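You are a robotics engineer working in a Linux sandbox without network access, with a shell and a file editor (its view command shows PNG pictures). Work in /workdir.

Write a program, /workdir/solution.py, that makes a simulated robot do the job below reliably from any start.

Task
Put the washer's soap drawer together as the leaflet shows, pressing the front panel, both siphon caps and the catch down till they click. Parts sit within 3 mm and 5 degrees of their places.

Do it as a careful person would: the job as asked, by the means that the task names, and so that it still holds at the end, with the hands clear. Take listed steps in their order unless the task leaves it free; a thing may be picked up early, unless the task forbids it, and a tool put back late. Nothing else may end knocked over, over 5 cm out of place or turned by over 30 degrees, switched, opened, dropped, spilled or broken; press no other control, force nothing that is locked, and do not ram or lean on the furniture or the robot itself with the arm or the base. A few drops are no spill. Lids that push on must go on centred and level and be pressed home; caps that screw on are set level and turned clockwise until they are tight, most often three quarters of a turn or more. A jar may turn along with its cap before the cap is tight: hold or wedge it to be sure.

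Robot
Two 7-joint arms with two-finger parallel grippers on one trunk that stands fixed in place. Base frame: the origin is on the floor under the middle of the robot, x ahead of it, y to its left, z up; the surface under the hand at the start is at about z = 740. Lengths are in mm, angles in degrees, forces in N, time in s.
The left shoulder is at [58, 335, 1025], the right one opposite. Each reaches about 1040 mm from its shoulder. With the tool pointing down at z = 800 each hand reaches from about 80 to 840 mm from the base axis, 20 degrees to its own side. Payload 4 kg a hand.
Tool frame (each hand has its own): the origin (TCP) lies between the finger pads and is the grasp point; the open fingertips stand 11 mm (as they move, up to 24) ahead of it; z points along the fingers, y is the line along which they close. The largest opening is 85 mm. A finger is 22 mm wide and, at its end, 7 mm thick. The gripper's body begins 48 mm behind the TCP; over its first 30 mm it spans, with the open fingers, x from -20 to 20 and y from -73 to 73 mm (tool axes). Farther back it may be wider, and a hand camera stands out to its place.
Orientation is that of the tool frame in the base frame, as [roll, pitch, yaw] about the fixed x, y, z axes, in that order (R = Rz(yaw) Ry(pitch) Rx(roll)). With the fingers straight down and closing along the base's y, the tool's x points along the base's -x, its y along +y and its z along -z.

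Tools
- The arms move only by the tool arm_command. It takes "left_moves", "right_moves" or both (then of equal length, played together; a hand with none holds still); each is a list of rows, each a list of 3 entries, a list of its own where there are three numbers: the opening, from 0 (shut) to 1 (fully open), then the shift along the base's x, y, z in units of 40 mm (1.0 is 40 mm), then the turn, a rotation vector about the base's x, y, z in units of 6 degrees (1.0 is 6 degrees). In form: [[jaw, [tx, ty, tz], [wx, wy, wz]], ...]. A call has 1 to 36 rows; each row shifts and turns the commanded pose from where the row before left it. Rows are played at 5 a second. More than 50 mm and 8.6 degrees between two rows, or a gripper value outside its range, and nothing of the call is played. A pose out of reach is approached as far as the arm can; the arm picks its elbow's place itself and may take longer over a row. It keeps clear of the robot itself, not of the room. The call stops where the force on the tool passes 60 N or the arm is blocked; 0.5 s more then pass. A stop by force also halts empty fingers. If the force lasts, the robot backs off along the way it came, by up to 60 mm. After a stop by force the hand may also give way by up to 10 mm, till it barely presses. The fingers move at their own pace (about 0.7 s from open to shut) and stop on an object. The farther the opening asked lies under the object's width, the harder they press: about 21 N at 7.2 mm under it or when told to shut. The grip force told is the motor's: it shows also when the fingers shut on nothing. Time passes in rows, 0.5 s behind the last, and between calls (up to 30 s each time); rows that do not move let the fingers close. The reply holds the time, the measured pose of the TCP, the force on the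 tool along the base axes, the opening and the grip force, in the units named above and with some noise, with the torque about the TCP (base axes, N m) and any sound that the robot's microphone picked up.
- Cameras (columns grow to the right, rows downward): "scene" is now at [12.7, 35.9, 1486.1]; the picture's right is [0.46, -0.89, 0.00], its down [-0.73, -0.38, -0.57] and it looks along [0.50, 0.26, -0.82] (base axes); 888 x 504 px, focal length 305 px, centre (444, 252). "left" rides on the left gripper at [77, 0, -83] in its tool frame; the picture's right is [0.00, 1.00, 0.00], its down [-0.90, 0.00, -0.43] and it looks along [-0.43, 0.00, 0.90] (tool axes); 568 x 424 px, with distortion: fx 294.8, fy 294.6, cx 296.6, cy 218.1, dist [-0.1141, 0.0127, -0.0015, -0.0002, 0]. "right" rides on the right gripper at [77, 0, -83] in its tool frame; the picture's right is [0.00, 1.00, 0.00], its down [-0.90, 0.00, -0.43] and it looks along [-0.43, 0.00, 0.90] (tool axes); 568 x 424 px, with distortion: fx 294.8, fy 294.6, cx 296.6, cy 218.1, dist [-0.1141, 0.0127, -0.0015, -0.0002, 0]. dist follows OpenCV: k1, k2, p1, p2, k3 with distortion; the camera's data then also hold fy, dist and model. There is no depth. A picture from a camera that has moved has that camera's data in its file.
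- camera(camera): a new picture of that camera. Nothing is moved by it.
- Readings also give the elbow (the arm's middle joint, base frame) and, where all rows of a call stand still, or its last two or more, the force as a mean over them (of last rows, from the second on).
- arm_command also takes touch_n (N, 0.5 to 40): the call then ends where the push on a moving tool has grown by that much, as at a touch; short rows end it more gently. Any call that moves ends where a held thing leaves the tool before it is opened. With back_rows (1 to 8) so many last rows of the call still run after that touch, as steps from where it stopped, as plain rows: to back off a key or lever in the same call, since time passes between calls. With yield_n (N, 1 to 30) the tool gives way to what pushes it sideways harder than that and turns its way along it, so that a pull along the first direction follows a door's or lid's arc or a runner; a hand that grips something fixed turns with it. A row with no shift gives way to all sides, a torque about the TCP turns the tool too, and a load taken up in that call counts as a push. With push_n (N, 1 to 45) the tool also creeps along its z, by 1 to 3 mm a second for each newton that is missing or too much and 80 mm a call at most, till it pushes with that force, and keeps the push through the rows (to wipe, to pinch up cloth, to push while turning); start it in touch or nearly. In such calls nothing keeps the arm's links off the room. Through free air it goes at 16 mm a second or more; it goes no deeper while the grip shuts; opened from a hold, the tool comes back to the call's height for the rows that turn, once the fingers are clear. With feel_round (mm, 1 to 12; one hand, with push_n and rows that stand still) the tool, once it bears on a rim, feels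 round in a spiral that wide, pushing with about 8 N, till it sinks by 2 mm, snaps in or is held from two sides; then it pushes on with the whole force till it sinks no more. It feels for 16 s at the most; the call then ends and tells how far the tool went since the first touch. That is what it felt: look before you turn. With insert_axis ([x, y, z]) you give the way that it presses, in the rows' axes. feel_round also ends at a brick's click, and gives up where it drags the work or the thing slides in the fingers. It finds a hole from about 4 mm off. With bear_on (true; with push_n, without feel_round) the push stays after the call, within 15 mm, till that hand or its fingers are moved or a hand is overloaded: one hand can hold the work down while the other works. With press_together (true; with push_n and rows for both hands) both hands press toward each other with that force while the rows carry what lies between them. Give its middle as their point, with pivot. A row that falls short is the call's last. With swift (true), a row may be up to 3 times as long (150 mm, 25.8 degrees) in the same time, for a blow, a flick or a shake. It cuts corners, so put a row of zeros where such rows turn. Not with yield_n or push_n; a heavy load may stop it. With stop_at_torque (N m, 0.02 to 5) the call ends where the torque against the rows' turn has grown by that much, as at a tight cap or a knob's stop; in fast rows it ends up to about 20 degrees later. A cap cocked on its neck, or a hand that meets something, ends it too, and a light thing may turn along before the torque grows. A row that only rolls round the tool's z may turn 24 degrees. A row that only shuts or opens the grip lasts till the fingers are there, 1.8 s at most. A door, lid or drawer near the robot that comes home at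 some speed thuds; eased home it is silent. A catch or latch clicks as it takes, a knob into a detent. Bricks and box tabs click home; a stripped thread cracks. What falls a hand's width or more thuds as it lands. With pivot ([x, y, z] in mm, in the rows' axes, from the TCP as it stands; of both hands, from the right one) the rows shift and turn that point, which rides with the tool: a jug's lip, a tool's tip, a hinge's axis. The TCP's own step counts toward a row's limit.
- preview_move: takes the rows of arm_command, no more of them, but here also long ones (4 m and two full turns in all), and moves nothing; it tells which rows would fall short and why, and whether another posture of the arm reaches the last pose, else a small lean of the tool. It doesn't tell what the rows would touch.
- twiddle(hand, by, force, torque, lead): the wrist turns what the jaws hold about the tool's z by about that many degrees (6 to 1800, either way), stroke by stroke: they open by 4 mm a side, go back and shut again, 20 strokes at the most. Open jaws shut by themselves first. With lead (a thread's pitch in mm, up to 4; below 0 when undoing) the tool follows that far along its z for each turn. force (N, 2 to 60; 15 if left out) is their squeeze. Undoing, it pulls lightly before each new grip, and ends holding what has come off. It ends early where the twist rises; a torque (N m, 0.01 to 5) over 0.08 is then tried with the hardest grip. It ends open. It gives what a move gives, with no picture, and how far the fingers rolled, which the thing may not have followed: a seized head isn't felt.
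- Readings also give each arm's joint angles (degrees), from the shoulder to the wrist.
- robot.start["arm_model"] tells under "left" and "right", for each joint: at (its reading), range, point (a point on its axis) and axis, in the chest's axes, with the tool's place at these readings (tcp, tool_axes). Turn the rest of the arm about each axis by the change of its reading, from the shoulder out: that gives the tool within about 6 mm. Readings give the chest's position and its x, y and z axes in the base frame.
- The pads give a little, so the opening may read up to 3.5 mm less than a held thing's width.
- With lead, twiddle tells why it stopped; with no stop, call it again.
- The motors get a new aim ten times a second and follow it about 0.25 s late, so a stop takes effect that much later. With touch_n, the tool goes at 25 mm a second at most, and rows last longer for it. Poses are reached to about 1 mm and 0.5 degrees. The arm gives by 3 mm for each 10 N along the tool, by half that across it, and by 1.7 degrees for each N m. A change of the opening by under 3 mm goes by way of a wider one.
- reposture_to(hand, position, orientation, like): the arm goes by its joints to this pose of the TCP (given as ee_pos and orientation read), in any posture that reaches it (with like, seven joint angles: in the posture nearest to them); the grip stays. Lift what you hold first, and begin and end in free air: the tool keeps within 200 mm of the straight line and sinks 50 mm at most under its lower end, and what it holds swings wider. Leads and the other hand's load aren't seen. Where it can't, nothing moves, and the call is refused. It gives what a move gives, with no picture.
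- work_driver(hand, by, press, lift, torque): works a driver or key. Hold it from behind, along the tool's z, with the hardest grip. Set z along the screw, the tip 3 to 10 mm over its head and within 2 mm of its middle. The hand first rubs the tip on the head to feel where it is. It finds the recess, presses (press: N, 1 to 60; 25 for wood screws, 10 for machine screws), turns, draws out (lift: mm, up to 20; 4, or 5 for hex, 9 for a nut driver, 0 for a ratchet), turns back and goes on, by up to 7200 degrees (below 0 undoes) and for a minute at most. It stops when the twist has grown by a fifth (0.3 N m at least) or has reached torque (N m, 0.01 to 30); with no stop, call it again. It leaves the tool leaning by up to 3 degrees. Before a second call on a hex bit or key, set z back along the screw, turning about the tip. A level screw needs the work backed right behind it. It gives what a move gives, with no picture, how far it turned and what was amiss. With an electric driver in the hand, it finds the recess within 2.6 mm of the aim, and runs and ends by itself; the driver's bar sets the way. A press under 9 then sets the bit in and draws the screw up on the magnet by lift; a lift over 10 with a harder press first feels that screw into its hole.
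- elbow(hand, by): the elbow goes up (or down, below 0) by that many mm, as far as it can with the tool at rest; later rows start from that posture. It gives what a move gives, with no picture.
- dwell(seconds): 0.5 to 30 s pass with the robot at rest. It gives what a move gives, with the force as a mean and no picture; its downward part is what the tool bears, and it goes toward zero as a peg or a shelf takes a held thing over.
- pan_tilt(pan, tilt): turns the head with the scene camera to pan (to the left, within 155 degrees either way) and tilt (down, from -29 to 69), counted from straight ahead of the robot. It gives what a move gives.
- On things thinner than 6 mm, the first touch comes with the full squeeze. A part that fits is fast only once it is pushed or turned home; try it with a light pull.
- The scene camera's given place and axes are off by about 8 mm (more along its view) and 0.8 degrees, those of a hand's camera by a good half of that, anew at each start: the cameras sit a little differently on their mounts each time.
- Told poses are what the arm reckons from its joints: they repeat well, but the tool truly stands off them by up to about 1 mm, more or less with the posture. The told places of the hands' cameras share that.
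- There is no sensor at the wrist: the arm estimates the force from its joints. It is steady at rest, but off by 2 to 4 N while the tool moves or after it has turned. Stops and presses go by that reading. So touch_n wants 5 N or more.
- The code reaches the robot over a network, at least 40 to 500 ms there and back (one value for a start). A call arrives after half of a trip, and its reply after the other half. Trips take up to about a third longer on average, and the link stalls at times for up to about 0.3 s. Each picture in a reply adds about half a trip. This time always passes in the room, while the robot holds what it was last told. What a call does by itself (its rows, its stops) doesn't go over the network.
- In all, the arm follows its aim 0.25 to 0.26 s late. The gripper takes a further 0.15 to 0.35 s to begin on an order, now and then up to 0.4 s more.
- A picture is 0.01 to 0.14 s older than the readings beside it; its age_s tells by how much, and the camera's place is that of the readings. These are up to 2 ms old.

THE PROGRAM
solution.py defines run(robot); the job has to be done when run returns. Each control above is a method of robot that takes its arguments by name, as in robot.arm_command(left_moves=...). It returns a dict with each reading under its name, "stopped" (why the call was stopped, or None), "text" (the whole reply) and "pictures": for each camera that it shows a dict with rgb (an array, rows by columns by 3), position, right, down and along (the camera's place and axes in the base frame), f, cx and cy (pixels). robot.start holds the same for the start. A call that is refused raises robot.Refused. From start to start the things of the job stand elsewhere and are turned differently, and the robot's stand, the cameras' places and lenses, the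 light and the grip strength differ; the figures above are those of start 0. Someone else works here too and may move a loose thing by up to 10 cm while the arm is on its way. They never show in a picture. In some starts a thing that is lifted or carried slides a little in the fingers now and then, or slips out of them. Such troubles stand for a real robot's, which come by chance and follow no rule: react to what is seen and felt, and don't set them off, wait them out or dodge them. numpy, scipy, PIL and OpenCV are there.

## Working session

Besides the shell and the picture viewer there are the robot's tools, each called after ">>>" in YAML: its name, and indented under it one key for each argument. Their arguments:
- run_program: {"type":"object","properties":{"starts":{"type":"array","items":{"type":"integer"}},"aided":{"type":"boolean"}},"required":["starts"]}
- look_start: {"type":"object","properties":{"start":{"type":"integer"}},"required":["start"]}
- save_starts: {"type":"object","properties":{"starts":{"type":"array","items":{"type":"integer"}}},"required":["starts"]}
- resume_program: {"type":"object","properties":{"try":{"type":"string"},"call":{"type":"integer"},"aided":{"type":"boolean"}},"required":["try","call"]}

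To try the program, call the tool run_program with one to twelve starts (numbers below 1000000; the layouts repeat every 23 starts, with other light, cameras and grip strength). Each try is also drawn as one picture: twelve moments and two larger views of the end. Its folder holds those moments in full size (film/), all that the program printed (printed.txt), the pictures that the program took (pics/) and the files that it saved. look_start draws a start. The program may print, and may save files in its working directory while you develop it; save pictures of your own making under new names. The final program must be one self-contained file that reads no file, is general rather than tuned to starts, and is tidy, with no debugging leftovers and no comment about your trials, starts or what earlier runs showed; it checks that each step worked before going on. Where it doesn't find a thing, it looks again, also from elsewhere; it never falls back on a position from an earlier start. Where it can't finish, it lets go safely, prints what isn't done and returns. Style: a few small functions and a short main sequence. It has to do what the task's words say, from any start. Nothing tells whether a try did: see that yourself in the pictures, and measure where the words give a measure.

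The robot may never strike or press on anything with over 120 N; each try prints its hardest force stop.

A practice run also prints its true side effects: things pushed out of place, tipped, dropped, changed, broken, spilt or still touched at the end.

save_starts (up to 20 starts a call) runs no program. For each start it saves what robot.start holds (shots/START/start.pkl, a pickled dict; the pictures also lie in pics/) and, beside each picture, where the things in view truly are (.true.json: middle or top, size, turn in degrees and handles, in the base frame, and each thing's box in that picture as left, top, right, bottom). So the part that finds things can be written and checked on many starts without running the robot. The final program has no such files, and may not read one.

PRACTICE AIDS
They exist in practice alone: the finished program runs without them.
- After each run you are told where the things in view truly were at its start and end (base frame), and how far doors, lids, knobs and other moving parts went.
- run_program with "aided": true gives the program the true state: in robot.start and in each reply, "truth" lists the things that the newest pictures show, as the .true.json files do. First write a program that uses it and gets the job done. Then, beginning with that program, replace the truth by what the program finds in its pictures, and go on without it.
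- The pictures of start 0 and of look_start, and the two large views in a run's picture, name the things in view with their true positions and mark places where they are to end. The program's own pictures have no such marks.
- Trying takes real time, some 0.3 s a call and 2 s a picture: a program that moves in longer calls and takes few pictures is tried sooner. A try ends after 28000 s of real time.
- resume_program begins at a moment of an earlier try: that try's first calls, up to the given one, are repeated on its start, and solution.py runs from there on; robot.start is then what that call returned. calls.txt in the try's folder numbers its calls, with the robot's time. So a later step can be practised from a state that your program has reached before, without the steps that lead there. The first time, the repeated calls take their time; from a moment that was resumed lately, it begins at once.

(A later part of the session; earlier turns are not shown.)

```bash
cd /workdir; ls; wc -l src/*.py dev.py dry.py
```

```text
build.sh
col.py
core.py
dev.py
dry.py
e1.py
e2.py
e3.py
e4.py
lg.sh
lib0.py
log.txt
m1.py
m2.py
m3.py
meas.py
mont.py
off.py
pics
runs
shots
side.py
solution.py
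src
start0
t1.py
t10.py
t11.py
t2.py
t3.py
t4.py
t5.py
t6.py
t7.py
t8.py
t9.py
v
vw.py
x1.pkl
  210 src/p1_shapes.py
   72 src/p2_things.py
  293 src/p3_see.py
   97 src/p4_arms.py
  115 src/p5_plan.py
  317 src/p6_steps.py
   60 dev.py
   45 dry.py
 1209 total
```

```bash
cd /workdir; cat src/p1_shapes.py src/p2_things.py
```

```text
"""Puts the washer's soap drawer together in the leaflet's order.

Every part is found by fitting a model of its edges to the pictures of the hand cameras. Before a part
goes in, it and the drawer body are measured in one and the same picture. Lengths are in mm.
"""
import itertools
from functools import cached_property

import cv2
import numpy as np
from scipy.optimize import differential_evolution, least_squares, minimize
from scipy.spatial.transform import Rotation

TABLE = 740.0
RIM = 56.0


# ---------------------------------------------------------------- poses (4 x 4 matrices)

def shift(x=0.0, y=0.0, z=0.0):
    pose = np.eye(4)
    pose[:3, 3] = x, y, z
    return pose


def turn(x=0.0, y=0.0, z=0.0):
    """A rotation by this rotation vector, in degrees."""
    pose = np.eye(4)
    pose[:3, :3] = cv2.Rodrigues(np.radians([x, y, z]))[0]
    return pose


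def twist(d):
    return shift(*d[3:]) @ turn(*d[:3])


def untwist(pose):
    return np.r_[Rotation.from_matrix(pose[:3, :3]).as_rotvec(degrees=True), pose[:3, 3]]


def inv(pose):
    return np.linalg.inv(pose)


def carry(pose, points):
    return np.asarray(points, float) @ pose[:3, :3].T + pose[:3, 3]


def yaw_of(pose):
    return np.degrees(np.arctan2(pose[1, 0] - pose[0, 1], pose[0, 0] + pose[1, 1]))


def lean_of(pose):
    return np.degrees(np.arccos(np.clip(pose[2, 2], -1, 1)))


def wrap(angle):
    return (angle + 180) % 360 - 180


# ---------------------------------------------------------------- shapes

def both_x(*boxes):
    return [b for x0, x1, *rest in boxes for b in ([x0, x1, *rest], [-x1, -x0, *rest])]


def both_y(*boxes):
    return [b for x0, x1, y0, y1, *rest in boxes for b in ([x0, x1, y0, y1, *rest], [x0, x1, -y1, -y0, *rest])]


def box_corners(boxes):
    return boxes[:, list(itertools.product((0, 1), (2, 3), (4, 5)))]


def box_distance(boxes, points):
    """The distance from each point to the nearest box, below 0 inside."""
    out = np.maximum(boxes[:, 0::2] - points[:, None], points[:, None] - boxes[:, 1::2])
    return (np.linalg.norm(np.maximum(out, 0), axis=2) + np.minimum(out.max(2), 0)).min(1)


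def box_hides(boxes, points, eye, beyond=False):
    """Whether a box lies on the ray from the eye to each point (or also beyond the point)."""
    ray = eye - points
    ray = np.where(abs(ray) < 1e-6, 1e-6, ray)[:, None]
    a = (boxes[:, 0::2] + 0.1 - points[:, None]) / ray
    b = (boxes[:, 1::2] - 0.1 - points[:, None]) / ray
    enter, leave = np.minimum(a, b).max(2), np.maximum(a, b).min(2)
    return ((leave > enter) & (enter < 1) & (beyond | (leave > 0))).any(1)


def box_edges(boxes, spacing):
    """Points along all edges of the boxes, and the axis that each edge runs along."""
    points, axes = [], []
    for box, axis in itertools.product(boxes, range(3)):
        spans = list(box.reshape(3, 2))
        low, high = spans[axis]
        count = max(1, round((high - low) / spacing))
        spans[axis] = low + (np.arange(count) + 0.5) * (high - low) / count
        points += itertools.product(*spans)
        axes += [axis] * (4 * count)
    return np.reshape(points, (-1, 3)), np.array(axes, int)


class Shape:
    """A union of boxes (x0, x1, y0, y1, z0, z1) and upright cylinders (x, y, radius, z0, z1)."""

    def __init__(self, boxes=(), cylinders=(), plain=(), spacing=2.0):
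        """Plain boxes take up room, but their edges are too faint to be measured."""
        boxes = np.array(boxes, float).reshape(-1, 6)
        self.cylinders = cylinders
        self.boxes = np.vstack([boxes, np.reshape(plain, (-1, 6))])
        self.solids = np.vstack([self.boxes] + [[x - r, x + r, y - r, y + r, z0, z1] for x, y, r, z0, z1 in cylinders])
        self.hulls = list(box_corners(self.boxes))
        for x, y, r, z0, z1 in cylinders:
            angles = np.linspace(0, 2 * np.pi, 16, endpoint=False)
            self.hulls.append(np.array([(x + r * np.cos(a), y + r * np.sin(a), z) for a in angles for z in (z0, z1)]))
        self.corners = np.vstack(self.hulls)
        self.middle = (self.corners.min(0) + self.corners.max(0)) / 2
        self.radius = np.linalg.norm(self.corners - self.middle, axis=1).max()
        self.creases = self.find_creases(boxes, spacing)
        self.skin = box_edges(self.solids, 2 * spacing)[0]

    def find_creases(self, boxes, spacing):
        """Points on the outer edges of the boxes, and the normals of the two faces that meet there."""
        if not len(boxes):
            return np.zeros((3, 0, 3))
        points, axes = box_edges(boxes, spacing)
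        along, u, v = (np.eye(3)[(axes + k) % 3] for k in range(3))
        quarters = np.array(list(itertools.product((-1, 1), repeat=2)))
        filled = np.transpose([box_distance(self.boxes, points + 0.2 * (a * u + b * v) + 0.01 * along) < 0
                               for a, b in quarters])
        keep = np.flatnonzero(filled.sum(1) == 1)
        cells = np.c_[np.where(along, points / spacing, points * 2), axes][keep].round()
        outward = -quarters[filled.argmax(1)]
        creases = np.array([points, u * outward[:, :1], v * outward[:, 1:]])
        return creases[:, keep[np.unique(cells, axis=0, return_index=True)[1]]]

    def edges(self, eye):
        """Points on the edges seen from the eye, the edges' directions, and the way into the shape where
        an edge hides what lies behind it (zero where both of its faces show)."""
        creases = [self.creases]
        for x, y, r, z0, z1 in self.cylinders:
            angles = np.linspace(-np.pi, np.pi, int(3 * r), endpoint=False)
            radial = np.c_[np.cos(angles), np.sin(angles), 0 * angles]
            creases += [np.array([(r - 0.2) * radial + [x, y, z], radial, 0 * radial + [0, 0, up]])
                        for z, up in ((z0, -1), (z1, 1))]
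            facing = np.arctan2(eye[1] - y, eye[0] - x)
            half = np.arccos(min(1.0, r / np.hypot(eye[0] - x, eye[1] - y)))
            for a in (facing - half, facing + half)[:2 if half > 0.5 else 0]:
                point, *faces = [np.array([np.cos(a + d), np.sin(a + d), 0]) for d in (0, -np.pi / 4, np.pi / 4)]
                creases += [np.array([r * point + [x, y, z], *faces])[:, None] for z in np.arange(z0 + 2, z1 - 1, 2)]
        points, first, second = np.concatenate(creases, 1)
        showing = sum(((eye - points) * face).sum(1) > 0 for face in (first, second))
        seen = (showing > 0) & ~box_hides(self.boxes, points, eye)
        return points[seen], np.cross(first, second)[seen], (-(first + second) * (showing == 1)[:, None])[seen]


def body_shape():
    """Origin under the middle; the front flange is at -y and the long compartment at -x."""
    walls = [[-91.8, 91.8, -99.9, -97.2, 0, RIM], [-83.9, 83.9, 97.2, 99.9, 0, RIM],
             [-28.9, 28.9, 21.1, 23.9, 0, RIM], [26.1, 83.9, 0.1, 2.9, 0, RIM],
             *both_x([81.2, 83.9, -99.9, 99.9, 0, RIM], [26.1, 28.9, -99.9, 99.9, 0, RIM])]
    boss = [[-11, 11, 46, 78, 0, 61.8], [-14.9, 14.9, 42.1, 81.9, 0, 45.8]]
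    ribs = [[x, x + 4, y + dy, y + dy + 3, 0, 54] for x in (-81, -33) for y in (-30, 68) for dy in (-5.5, 2.5)]
    ledges = [*both_x([22, 26, -97, 21, 44, 48]), [29, 33, 3, 97, 44, 48], [77, 81, 3, 97, 44, 48],
              [29, 33, -97, 0, 29, 33], [77, 81, -97, 0, 29, 33]]
    return Shape(walls + boss, [(0, -38, 5.3, 3, 38.3), (55, 50, 5.3, 3, 38.3)],
                 ribs + ledges + [[-83.9, 83.9, -99.9, 99.9, 0, 3]], spacing=3.0)


def panel_shape():
    """The printed face is at -y; the channels for the body's flange are at +y."""
    return Shape([[-99.8, 99.8, -12.9, 2.6, 0, 65.8], [-99.8, 99.8, -12.9, 7.8, RIM, 65.8],
                  *both_x([93.2, 99.8, -12.9, 12.7, 0, 65.8], [85.5, 99.8, 9.1, 12.7, 0, 65.8])], spacing=3.0)


def grille_shape(length):
    end = length / 2 - 0.6
    return Shape([*both_x([16.6, 25.1, -end, end, 0, 7.4]), *both_y([-25.1, 25.1, end - 8.9, end, 0, 7.4]),
                  [-25.1, 25.1, -17.5, 17.5, 0, 7.4], [-2.8, 2.8, -14.6, 14.6, 0, 25.8]])


def sieve_shape():
    return Shape([*both_x([22.7, 24.8, -47.1, 47.1, 0, 27.8]), *both_y([-24.8, 24.8, 45, 47.1, 0, 27.8]),
                  [-24.8, 24.8, -2, 2, 0, 27.8], [-14.7, 14.7, -2, 2, 0, 43.9]],
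                 plain=[[-24.8, 24.8, -47.1, 47.1, 0, 3]])


def plate_shape():
    return Shape([[-24.8, 24.8, -1.8, 1.8, 0, 49.8], [-12.5, 12.5, -1.8, 1.8, 0, 69.8]])


def leaflet_shape():
    """A folded sheet that stands on its foot at y = 0 and leans back toward +y."""
    return Shape([[-210, 210, 0.51 * z, 193 - 0.22 * z, z, z + 19] for z in range(0, 265, 19)], spacing=10.0)


def finger_reach(width):
    """How far the fingertips stand ahead of the TCP at this opening."""
    return np.sqrt(57.15 ** 2 - (width / 2 - 4.9) ** 2) - 32.9


def hand_boxes(width):
    """The fingers, their links, the palm, the camera and the wrist, in the tool frame."""
    y, tip = width / 2, finger_reach(width)
    fingers = both_y([-11, 11, y, y + 7.5, tip - 38, tip], [-8, 8, y + 7, y + 14, tip - 40, tip - 9],
                     [-19, 19, y, y + 30, tip - 52, tip - 38], [-20, 20, 0.85 * y, y / 2 + 52, tip - 85, tip - 50])
    return np.array(fingers + [[-20, 20, -y / 4 - 63, y / 4 + 63, -80, -44], [-38, 38, -38, 38, -150, -80],
                               [-60, -38, -18, 18, -125, -85], [30, 70, -48, 48, -175, -145],
                               [-46, 46, -46, 46, -330, -150], [60, 98, -15, 15, -112, -76]], float)


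# ---------------------------------------------------------------- the things

class Thing:
    """A thing on the table; its pose is None until it has been found."""

    def __init__(self, name, colour, shape, grips=(), turns=(0, 180), foot=0.0):
        """A grip is (turns of the closing line from the thing's y, width, middle of the fingertips).
        The thing looks the same at each of its turns, and stands with its foot that high over the table."""
        self.name, self.colour, self.shape, self.grips, self.turns, self.foot = name, colour, shape, grips, turns, foot
        self.pose = None


class Part(Thing):
    """A thing that goes straight down, over a length of its stroke, into its seat in the body. On the way
    it keeps to one side of its play, by the nudge along y, where that makes room for a finger."""

    def __init__(self, name, colour, shape, seat, stroke, clicks=False, nudge=0.0, **more):
        super().__init__(name, colour, shape, **more)
        self.seat, self.stroke, self.clicks, self.nudge, self.seated = shift(*seat), stroke, clicks, nudge, False


def make_parts():
    """The parts in the order of the leaflet's steps."""
    along_y, along_x, all_round = (0, 180), (90, 270), range(0, 360, 30)
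    cap = dict(shape=Shape(cylinders=[(0, 0, 10.4, 0, 36)]), stroke=30.5, clicks=True, turns=all_round,
               grips=[(all_round, 20.6, (0, 0, 19))])
    grille = dict(stroke=8, grips=[(along_x, 6, (0, 0, 10.5)), (along_y, 30, (0, 0, 10.5))])
    plate = dict(shape=plate_shape(), stroke=52, foot=6, grips=[(along_x, 26, (0, 0, 56)), (along_y, 4, (0, 0, 56))])
    return [
        Part('front panel', 'white', panel_shape(), (0, -104.7, 0.8), 56, clicks=True, nudge=3.2, turns=(0,),
             grips=[((0,), 20.6, (-9, -2.6, 49)), ((180,), 20.6, (9, -2.6, 49))]),
        Part('yellow siphon cap', 'yellow', seat=(55, 50, 8), **cap),
        Part('blue siphon cap', 'blue', seat=(0, -38, 8), **cap),
        Part('yellow grille', 'yellow', grille_shape(93), (55, 50, 48), **grille),
        Part('blue grille', 'blue', grille_shape(117), (0, -38, 48), **grille),
        Part('powder comb', 'green', seat=(-55, 68, 4), **plate),
        Part('liquid gate', 'teal', seat=(-55, -30, 4), **plate),
        Part('tablet sieve', 'grey', sieve_shape(), (55, -48.5, 33), 23,
             grips=[(along_y, 4, (0, 0, 30.5)), (along_x, 30, (0, 0, 30.5))]),
        Part('release catch', 'orange', Shape([[-14.8, 14.8, -19.8, 19.8, 0, 21.6]]), (0, 62, 46), 16, clicks=True,
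             grips=[(along_x, 30, (0, 0, 12.5)), (along_y, 40, (0, 0, 12.5))])]


class Scene:
    def __init__(self, robot):
        self.robot, self.views = robot, []
        self.arms = [Arm(robot, side) for side in ('left', 'right')]
        self.parts = make_parts()
        self.body = Thing('drawer body', 'white', body_shape(), turns=(0,),
                          grips=[((90, 270), 3, (-27.5, 0, 49.7)), ((90, 270), 3, (-82.5, 19, 42))])
        self.holder = Thing('holder', 'wood', Shape([[-40, 40, -30, 30, 0, 26]]))
        self.leaflet = Thing('leaflet', 'white', leaflet_shape())

    def others(self, *left_out):
        things = [self.body, self.holder, self.leaflet] + self.parts
        return [thing for thing in things if thing.pose is not None and thing not in left_out]

    def clutter(self, *left_out):
        """Points on the edges of all things."""
        return np.vstack([np.zeros((0, 3))] + [carry(t.pose, t.shape.skin) for t in self.others(*left_out)])

    def seats(self, part):
        return [self.body.pose @ part.seat @ turn(z=yaw) for yaw in part.turns]

    def place(self, thing, pose):
        """Notes a thing's pose; the seated parts go with the body."""
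        thing.pose = pose
        for part in self.parts:
            if part.seated:
                part.pose = self.body.pose @ part.seat
```

```bash
cd /workdir; cat src/p3_see.py src/p4_arms.py
```

```text
# ---------------------------------------------------------------- pictures

CAMERA = shift(77, 0, -83) @ turn(y=-25.5) @ turn(z=90)
WOOD = (0.33, 0.37)
TINTS = {'wood': [WOOD, (0.25, 0.25), (0.35, 0.5), (0.2, 0.38)], 'white': [(0, 0)],
         'orange': [(0.62, 1.1), (0.52, 0.58), (0.47, 0.36), (0.45, 0.78)], 'yellow': [(0.14, 1.3), (0.1, 0.78)],
         'blue': [(-0.5, -0.62), (-0.15, -0.4)], 'teal': [(-0.9, -0.04), (-0.5, 0.03)], 'green': [(-0.65, 0.65), (-0.3, 0.53)]}


def tint_of(rgb):
    logs = np.log(rgb + 4)
    return logs[..., :2] - logs[..., 1:]


def sample(image, pixels):
    pixels = pixels.astype(np.float32)
    return cv2.remap(image, pixels[..., 0], pixels[..., 1], cv2.INTER_LINEAR, borderMode=cv2.BORDER_REPLICATE)


class View:
    """A picture of a hand camera, with the hand as it stood."""

    def __init__(self, arm, picture):
        self.arm, self.tool, self.width = arm, arm.pose, arm.width
        self.rgb = picture['rgb'].astype(np.float32)
        self.size = np.array(self.rgb.shape[1::-1])
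        self.lens = np.array([[picture['f'], 0, picture['cx']], [0, picture['fy'], picture['cy']], [0, 0, 1]])
        self.distortion = np.array(picture['dist'], float)

    @property
    def camera(self):
        return self.tool @ self.arm.mount

    def project(self, points, pose=np.eye(4)):
        """The pixels of points given in the frame of the pose; points out of sight land outside the picture."""
        local = carry(inv(self.camera) @ pose, points)
        x, y = local[..., 0] / np.maximum(local[..., 2], 1.0), local[..., 1] / np.maximum(local[..., 2], 1.0)
        k1, k2, p1, p2 = self.distortion[:4]
        r2 = np.minimum(x * x + y * y, 2.5)
        scale = 1 + k1 * r2 + k2 * r2 * r2 + 2 * np.clip(p1 * y + p2 * x, -0.01, 0.01)
        return np.stack([x * scale + p2 * r2, y * scale + p1 * r2], -1) * self.lens.diagonal()[:2] + self.lens[:2, 2]

    def at_height(self, pixel, z):
        flat = cv2.undistortPoints(np.array([[pixel]], float), self.lens, self.distortion).ravel()
        eye, ray = self.camera[:3, 3], self.camera[:3, :3] @ [*flat, 1]
        return eye + ray * (z - eye[2]) / min(ray[2], -0.05)

    def frames(self, pixels):
        return (pixels > 4).all(-1) & (pixels < self.size - 5).all(-1)

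    def shows(self, points, others=()):
        """Which points lie in the picture and are hidden neither by the hand nor by the other things."""
        seen, eye = self.frames(self.project(points)), self.camera[:3, 3]
        for boxes, pose in [(hand_boxes(self.width)[:8], self.tool)] + [(t.shape.solids, t.pose) for t in others]:
            back = inv(pose)
            seen[seen] = ~box_hides(boxes + [-1.2, 1.2] * 3, carry(back, points[seen]), carry(back, eye))
        return seen

    def bare(self, points):
        """Whether only the table's wood shows at these points."""
        pixels = self.project(points)
        return self.frames(pixels).all() and sample(np.float32(self.colours['wood']), pixels[None]).mean() > 0.9

    def outline(self, hulls, pose):
        """The pixels that a shape covers."""
        mask = np.zeros(self.rgb.shape[:2], np.uint8)
        pixels = (np.clip(self.project(np.vstack(hulls), pose), -3000, 3000) * 8).round().astype(np.int32)
        for part in np.split(pixels, np.cumsum([len(hull) for hull in hulls])[:-1]):
            cv2.fillConvexPoly(mask, cv2.convexHull(part), 1, shift=3)
        return mask

    def covered(self, things):
        """The pixels that the fingers or these things cover."""
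        mask = self.outline(box_corners(hand_boxes(self.width)[:8]), self.tool)
        for thing in things:
            mask |= self.outline(thing.shape.hulls, thing.pose)
        return cv2.dilate(mask, np.ones((5, 5))) > 0

    @cached_property
    def colours(self):
        """A mask for each colour, told by its tint and brightness beside those of the table's wood."""
        smooth = cv2.GaussianBlur(self.rgb, (0, 0), 0.7)
        tint, light = tint_of(smooth) - np.float32(self.arm.cast), smooth.mean(2)
        nearest = np.argmin([np.min([(tint[..., 0] - a) ** 2 + (tint[..., 1] - b) ** 2 for a, b in tints], 0)
                             for tints in TINTS.values()], 0)
        masks = {colour: nearest == i for i, colour in enumerate(TINTS)}
        light /= np.median(light[masks['wood']]) if masks['wood'].any() else 100
        return masks | {'white': masks['white'] & (light > 0.8), 'grey': masks['white'] & (light < 1.3),
                        'orange': masks['orange'] & (light > 0.55)}


def colour_cast(views):
    """How far a camera's tints are off, from the wood that fills most of the table."""
    spots = np.array(list(itertools.product(range(420, 720, 8), range(-500, 500, 8), [TABLE])))
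    tints = np.vstack([tint_of(sample(v.rgb, v.project(spots[v.shows(spots)])[None])[0]) for v in views])
    return np.median(tints[tints.sum(1) > np.percentile(tints.sum(1), 30)], 0) - WOOD


# ---------------------------------------------------------------- measuring by edges

STANDS_OUT = {'white': (0.3, 0.5, 0.9), 'yellow': (0.2, 0.8, -1), 'blue': (-0.8, -0.2, 1), 'orange': (1.2, -0.6, -0.6),
              'green': (-0.9, 1.4, -0.5), 'teal': (-1, 0.5, 0.5)}


def probe(view, thing, pose, pivot, others, reach):
    """For each edge point in sight: how its pixel moves across the edge with each of the six ways to move
    about the pivot, how sharply the picture changes there, in half pixels from -reach to reach, and whether
    the point lies on an outline."""
    eye = carry(inv(pose), view.camera[:3, 3])
    points, along, inward = thing.shape.edges(eye)
    if thing.colour != 'white':
        inward[box_hides(thing.shape.boxes, points, eye, beyond=True)] = 0
    pixels = view.project(points, pose)
    tangent, inward = (view.project(points + 0.5 * way, pose) - pixels for way in (along, inward))
    length = np.linalg.norm(tangent, axis=1)
    keep = view.shows(carry(pose, points), others) & (length > 0.15)
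    if not keep.any():
        return np.zeros((0, 6)), np.zeros((0, 4 * reach + 1)), np.zeros(0, bool)
    points, pixels, tangent = carry(inv(pivot) @ pose, points[keep]), pixels[keep], tangent[keep] / length[keep, None]
    normal = tangent[:, ::-1] * [-1, 1]
    slopes = [((view.project(points, pivot @ twist(0.01 * e)) - pixels) * normal).sum(1) / 0.01 for e in np.eye(6)]
    across = pixels[:, None] + np.arange(-reach - 0.5, reach + 0.6, 0.5)[:, None] * normal[:, None]
    profile = sum(sample(view.rgb, across + k * tangent[:, None]) for k in (-1, 0, 1)) / 3
    change, side = profile[:, 2:] - profile[:, :-2], np.sign((inward[keep] * normal).sum(1))[:, None]
    if thing.colour not in STANDS_OUT:
        return np.transpose(slopes), np.linalg.norm(change, axis=2) * np.where(side, 1.0, 0.5), side[:, 0] != 0
    change = change @ STANDS_OUT[thing.colour]
    return np.transpose(slopes), np.where(side, np.maximum(change * side, 0), 0.4 * abs(change)), side[:, 0] != 0


def best_try(slopes, worth, leeway):
    """Of many small moves within the leeway, the one that lays the most edge points on edges."""
    rng, best = np.random.default_rng(0), np.zeros(6)
    stride = 1 + len(slopes) // 700
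    slopes, worth = slopes[::stride], worth[::stride]
    for spread, count in ((1, 4000), (0.3, 800), (0.1, 300)):
        tries = np.vstack([best, best + rng.uniform(-spread, spread, (count, 6)) * leeway])
        columns = np.clip(2 * slopes @ tries.T + worth.shape[1] / 2, 0, worth.shape[1] - 1).astype(int)
        best = tries[np.take_along_axis(worth, columns, 1).sum(0).argmax()]
    return best


def nearest_edges(sharpness, reach):
    """For each edge point the offset to the likeliest edge, and how far that edge is to be trusted."""
    before, here, after = sharpness[:, :-2], sharpness[:, 1:-1], sharpness[:, 2:]
    steps = np.arange(-reach + 0.5, reach, 0.5)
    worth = ((here >= before) & (here > after)) * np.sqrt(here) * np.exp(-(steps / reach) ** 2 * 1.4)
    pick = np.arange(len(here)), worth.argmax(1)
    offset = steps[pick[1]] + 0.25 * (before - after)[pick] / np.minimum(before - 2 * here + after, -1e-6)[pick]
    trust = (worth[pick] > 0) * np.clip((here[pick] - 3) / 10, 0, 1)
    return np.where(trust > 0, offset, 0), trust


def fit(thing, pose, views, others, leeway, pivot=None):
    """The pose that lays the thing's edges on those in the views, and the share of its outlines that then match.
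    The leeway (three turns, three shifts) is how far the given pose may be off about the pivot."""
    pivot = shift(*carry(pose, thing.shape.middle)) if pivot is None else pivot
    leeway, moved, match = np.array(leeway, float), np.zeros(6), 0.0
    for reach in (20, 3, 2, 2, 2):
        now = pivot @ twist(moved)
        probes = [probe(view, thing, now @ inv(pivot) @ pose, now, others, reach) for view in views]
        slopes, sharpness, outline = (np.concatenate(column) for column in zip(*probes))
        if outline.sum() < 12:
            return pose, 0.0
        if reach == 20:
            moved = best_try(slopes, sharpness / (sharpness + 15) * np.where(outline, 1, 0.5)[:, None], leeway)
            continue
        offset, trust = nearest_edges(sharpness, reach)
        match = np.mean((trust * (abs(offset) < 0.5 + 0.3 * np.linalg.norm(slopes[:, 3:], axis=1)))[outline])
        weight = trust * np.where(outline, 2, 0.7) / (1 + (offset / (0.3 * reach)) ** 2) ** 2 * min(1, 300 / len(trust))
        step = np.linalg.solve(slopes.T @ (slopes * weight[:, None]) + np.diag(leeway ** -2.0),
                               slopes.T @ (weight * offset) - moved / leeway ** 2)
        moved = untwist(twist(moved) @ twist(step))
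    return pivot @ twist(moved) @ inv(pivot) @ pose, match


def calibrate(arm, body, views, others):
    """Corrects the camera's place on the hand, so that the body stands still on the table in all views."""
    start = body.pose

    def misfit(p, sights):
        arm.mount = CAMERA @ twist(p[:6])
        body.pose = shift(*start[:2, 3] + p[6:8], TABLE) @ turn(z=yaw_of(start) + p[8])
        gaps = [(view.project(points, body.pose) - pixels).ravel() for view, points, pixels in sights]
        return np.concatenate([gap / np.sqrt(len(gap)) for gap in gaps] + [0.1 * p[:6] / [0.5, 0.5, 0.5, 4, 4, 6]])

    for leeway in ([0.7, 0.7, 2.5, 11, 11, 12], [0.5, 0.5, 1.5, 6, 6, 6], [0.3, 0.3, 0.7, 3, 3, 3]):
        sights = []
        for view in views:
            pose, match = fit(body, body.pose, [view], others, leeway)
            points = body.shape.creases[0][::5]
            points = points[view.shows(carry(pose, points))]
            if match > 0.7 and len(points) > 100:
                sights.append((view, points, view.project(points, pose)))
        error = np.linalg.norm(misfit(least_squares(misfit, np.zeros(9), args=(sights,)).x, sights))
    return len(sights) >= 3 and error < 0.6 * np.sqrt(len(sights))


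# ---------------------------------------------------------------- finding

def rim_pattern(shape, yaw, cell):
    """The tops of the body's walls from above, as bright lines."""
    pattern = np.zeros((141, 141), np.float32)
    for hull in shape.hulls:
        if hull[:, 2].max() == RIM:
            corners = (carry(turn(z=yaw), hull)[:, 1::-1] / cell + 70) * 8
            cv2.fillConvexPoly(pattern, cv2.convexHull(corners.round().astype(np.int32)), 1, shift=3)
    return cv2.GaussianBlur(pattern, (0, 0), 1.0) - cv2.GaussianBlur(pattern, (0, 0), 3.0)


def find_body(body, views, others=()):
    """Seeks the pattern of the body's walls in each view, redrawn as seen from straight above."""
    cell, guesses = 2.0, []
    grid = np.stack(np.meshgrid(np.arange(250, 1020, cell), np.arange(-460, 500, cell), TABLE + RIM, indexing='ij'), -1)[:, :, 0]
    patterns = {yaw: rim_pattern(body.shape, yaw, cell) for yaw in range(0, 360, 3)}
    for view in views:
        light, pixels = np.log(view.rgb[..., 2] + 10), view.project(grid)
        plan = sample(light, pixels)
        clear = view.frames(pixels) * (1 - sample(np.float32(view.covered(others)), pixels))
        ridges = np.clip(plan - cv2.medianBlur(plan, 5), 0, 0.15) * clear * sample(np.float32(view.colours['white']), pixels)
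        for yaw, pattern in patterns.items():
            _, score, _, (column, row) = cv2.minMaxLoc(cv2.matchTemplate(np.float32(ridges), pattern, cv2.TM_CCORR))
            guesses.append((score, view, shift(*grid[row + 70, column + 70] - [0, 0, RIM]) @ turn(z=yaw)))
    _, view, pose = max(guesses, key=lambda guess: guess[0])
    leeway = [0.5, 0.5, 3, 6, 6, 5]
    return max((fit(body, pose @ turn(z=yaw), [view], others, leeway) for yaw in (0, 180)), key=lambda f: f[1])


def find_leaflet(views, others):
    """The pose at which the sheet is white and the table in front of it and beside it is not."""
    sheet = [(x, 0.454 * s, 0.891 * s) for x in range(-200, 201, 20) for s in (8, 25, 60, 100, 150)]
    around = [(x, y, 0) for x in range(-200, 201, 20) for y in (-8, -25)]
    around += [(x, 0.454 * s, 0.891 * s) for x in (-245, -220, 220, 245) for s in range(0, 120, 15)]
    points, signs = np.array(sheet + around), np.r_[np.ones(len(sheet)), -np.ones(len(around))]
    votes = [np.pad(np.float32(1.0 * v.colours['white'] - v.colours['wood'])[1:-1, 1:-1], 1) * ~v.covered(others) for v in views]

    def pose_of(p):
        return shift(p[0], p[1], TABLE) @ turn(z=p[2])

    def misfit(p):
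        return -sum(sample(vote, view.project(points, pose_of(p))[None])[0] @ signs for view, vote in zip(views, votes))

    return pose_of(differential_evolution(misfit, [(600, 1050), (-400, 400), (-125, -55)], seed=0, polish=False).x)


def overlap(hulls, pose, sights):
    """How well the shape's outline and the patches of its colour agree, from 0 to 1."""
    both = either = 0
    for view, patch, hidden in sights:
        if view.frames(view.project(hulls[0].mean(0), pose)):
            outline = view.outline(hulls, pose)
            x, y, w, h = cv2.boundingRect(outline)
            pad = 4 + min(w, h) // 3
            near = np.s_[max(y - pad, 0):y + h + pad, max(x - pad, 0):x + w + pad]
            outline = outline[near] > 0
            both += (outline & patch[near]).sum()
            either += (outline | patch[near]).sum() - 0.85 * (outline & hidden[near]).sum()
    return both / max(either, 1)


def find_part(part, views, others):
    """The pose that best explains a patch of the part's colour and its edges, and a score from 0 to 1."""
    sights, guesses = [], []
    for view in views:
        hidden = view.covered([t for t in others if t.colour in (part.colour, 'white')])
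        patch = view.colours[part.colour] & ~hidden
        sights.append((view, patch, ~patch & (hidden | view.colours['teal'] | view.colours['green'])))
    rest = shift(z=TABLE + part.foot)
    hulls = [np.maximum(hull, [-np.inf, -np.inf, 20 if part.foot else 0]) for hull in part.shape.hulls]

    def pose_of(p):
        return shift(p[0], p[1]) @ turn(z=p[2]) @ rest

    def misfit(p):
        return -overlap(hulls, pose_of(p), sights)

    def refined(guess):
        result = minimize(misfit, guess, method='Nelder-Mead', options=dict(
            initial_simplex=guess + np.vstack([np.zeros(3), np.eye(3) * 7]), xatol=0.3, fatol=0.01))
        fits = [fit(part, pose_of(result.x + (0, 0, yaw)), views, others, [0.05, 0.05, 3, 5, 5, 0.2]) for yaw in (0, 180)]
        pose, match = max(fits, key=lambda f: f[1])
        return pose, -result.fun * match

    for view, patch, _ in sights:
        _, _, sizes, middles = cv2.connectedComponentsWithStats(np.uint8(patch))
        for area, middle in zip(sizes[1:, 4], middles[1:]):
            if area > 30:
                x, y, _ = view.at_height(middle, rest[2, 3] + hulls[0][:, 2].mean())
                if abs(y) < 600 and 0.3 < area / max(1, view.outline(hulls, shift(x, y) @ rest).sum()) < 4:
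                    guesses.append(min([(x, y, yaw) for yaw in range(0, 360 // len(part.turns), 15)], key=misfit))
    return max(map(refined, sorted(guesses, key=misfit)[:4]), key=lambda f: f[1], default=(None, 0.0))


# ---------------------------------------------------------------- the arms

DOWN = np.diag([-1.0, 1.0, -1.0, 1.0])
ELBOW_UP = [-15, 18, -38, 81, 11, 85, 148]


class Trouble(Exception):
    """A step did not work out."""


def tool_pose(point, yaw, tilt=0.0):
    """Fingers down; at yaw 0 the camera is on the robot's side, and a tilt above 0 lifts it."""
    return shift(*point) @ turn(z=yaw) @ turn(y=tilt) @ DOWN


def between(start, goal, count, spin=0.0):
    """Even steps from one pose to another, which turn by the spin about the vertical on the way."""
    rest = untwist(inv(start) @ turn(z=-spin) @ goal)[:3]
    poses = [turn(z=spin * t) @ start @ turn(*rest * t) for t in np.arange(1, count + 1) / count]
    for pose, point in zip(poses, np.linspace(start[:3, 3], goal[:3, 3], count + 1)[1:]):
        pose[:3, 3] = point
    return poses


class Arm:
    def __init__(self, robot, side):
        self.robot, self.side, self.sign = robot, side, 1 if side == 'left' else -1
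        self.shoulder = np.add(robot.start['chest position'], robot.start['arm_model'][side]['point'][1])
        self.mount, self.cast, self.calibrated = CAMERA, np.zeros(2), False
        self.load, self.span, self.hold, self.taken, self.clicked = None, 0.0, None, None, False
        self.note(robot.start)
        self.opening = min(self.width, 85.0)

    def note(self, reply):
        self.pose = shift(*reply[f'{self.side}_ee_pos'])
        self.pose[:3, :3] = Rotation.from_euler('xyz', reply[f'{self.side}_orientation'], degrees=True).as_matrix()
        self.width = max(0.0, reply[f'{self.side}_gripper_width'])
        self.force = np.array(reply[f'{self.side}_contact_force'], float)
        self.clicked |= any(sound in (reply.get('text') or '') for sound in ('snap', 'click'))
        if self.load:
            self.load.pose = self.pose @ self.hold
        return reply

    def look(self):
        return View(self, self.robot.camera(camera=self.side)['pictures'][self.side])

    def wrist(self, tool):
        """With the elbow up: how far the arm is stretched, the wrist's bend, and its roll from mid-range."""
        along, stretch = tool[:3, 2], carry(tool, [0, 0, -309]) - self.shoulder
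        length = np.linalg.norm(stretch)
        ahead = stretch / length
        up = np.cross(ahead, np.cross([0, 0.3 * self.sign, 1], ahead))
        cosine = np.clip((length ** 2 + 314 ** 2 - 421 ** 2) / (2 * 314 * length), -1, 1)
        forearm = ahead * cosine - up / np.linalg.norm(up) * np.sqrt(1 - cosine ** 2)
        x, y, z = forearm @ tool[:3, :3]
        return length, np.degrees(np.arccos(z)), wrap(np.degrees(np.arctan2(y, x)))

    def reaches(self, tool, slack=0.0):
        length, bend, roll = self.wrist(tool)
        return 320 - slack < length < 720 + slack and 20 - slack < bend < 105 + slack and abs(roll) < 156 + slack

    def drawn_in(self, tool, by):
        toward = (self.shoulder - carry(tool, [0, 0, -309]))[:2]
        return shift(*toward / np.linalg.norm(toward) * by) @ tool

    def bulk(self):
        """The boxes of the hand and of its load, each with its pose in the tool frame."""
        load = [(self.load.shape.solids, self.hold)] if self.load else []
        return [(hand_boxes(max(self.opening, self.width)), np.eye(4))] + load

    def follow(self, poses, **options):
        """Plays the poses as rows, from where the tool stands."""
        rows = []
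        for last, pose in zip([self.pose] + poses, poses):
            rows.append([self.opening / 85, ((pose - last)[:3, 3] / 40).tolist(), (untwist(pose @ inv(last))[:3] / 6).tolist()])
        for first in range(0, len(rows), 36):
            reply = self.note(self.robot.arm_command(**{f'{self.side}_moves': rows[first:first + 36]}, **options))
            if self.load and (self.width < self.span - 2.5 or 'left the tool' in (reply['stopped'] or '')):
                part, self.load = self.load, None
                raise Trouble(f'the {part.name} slipped out of the fingers')
            if reply['stopped']:
                break
        return reply

    def steps(self, start, goal, stride=40.0, spin=0.0):
        apart = untwist(inv(start) @ turn(z=-spin) @ goal)[:3]
        count = max(np.linalg.norm((goal - start)[:3, 3]) / stride, (np.linalg.norm(apart) + abs(spin)) / 8, 1)
        return between(start, goal, int(np.ceil(count)), spin)

    def move(self, goal, stride=40.0, **options):
        return self.follow(self.steps(self.pose, goal, stride) + [goal], **options)

    def grip(self, opening):
        self.opening = float(np.clip(opening, 0, 85))
        return self.follow([self.pose] * 2)
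```

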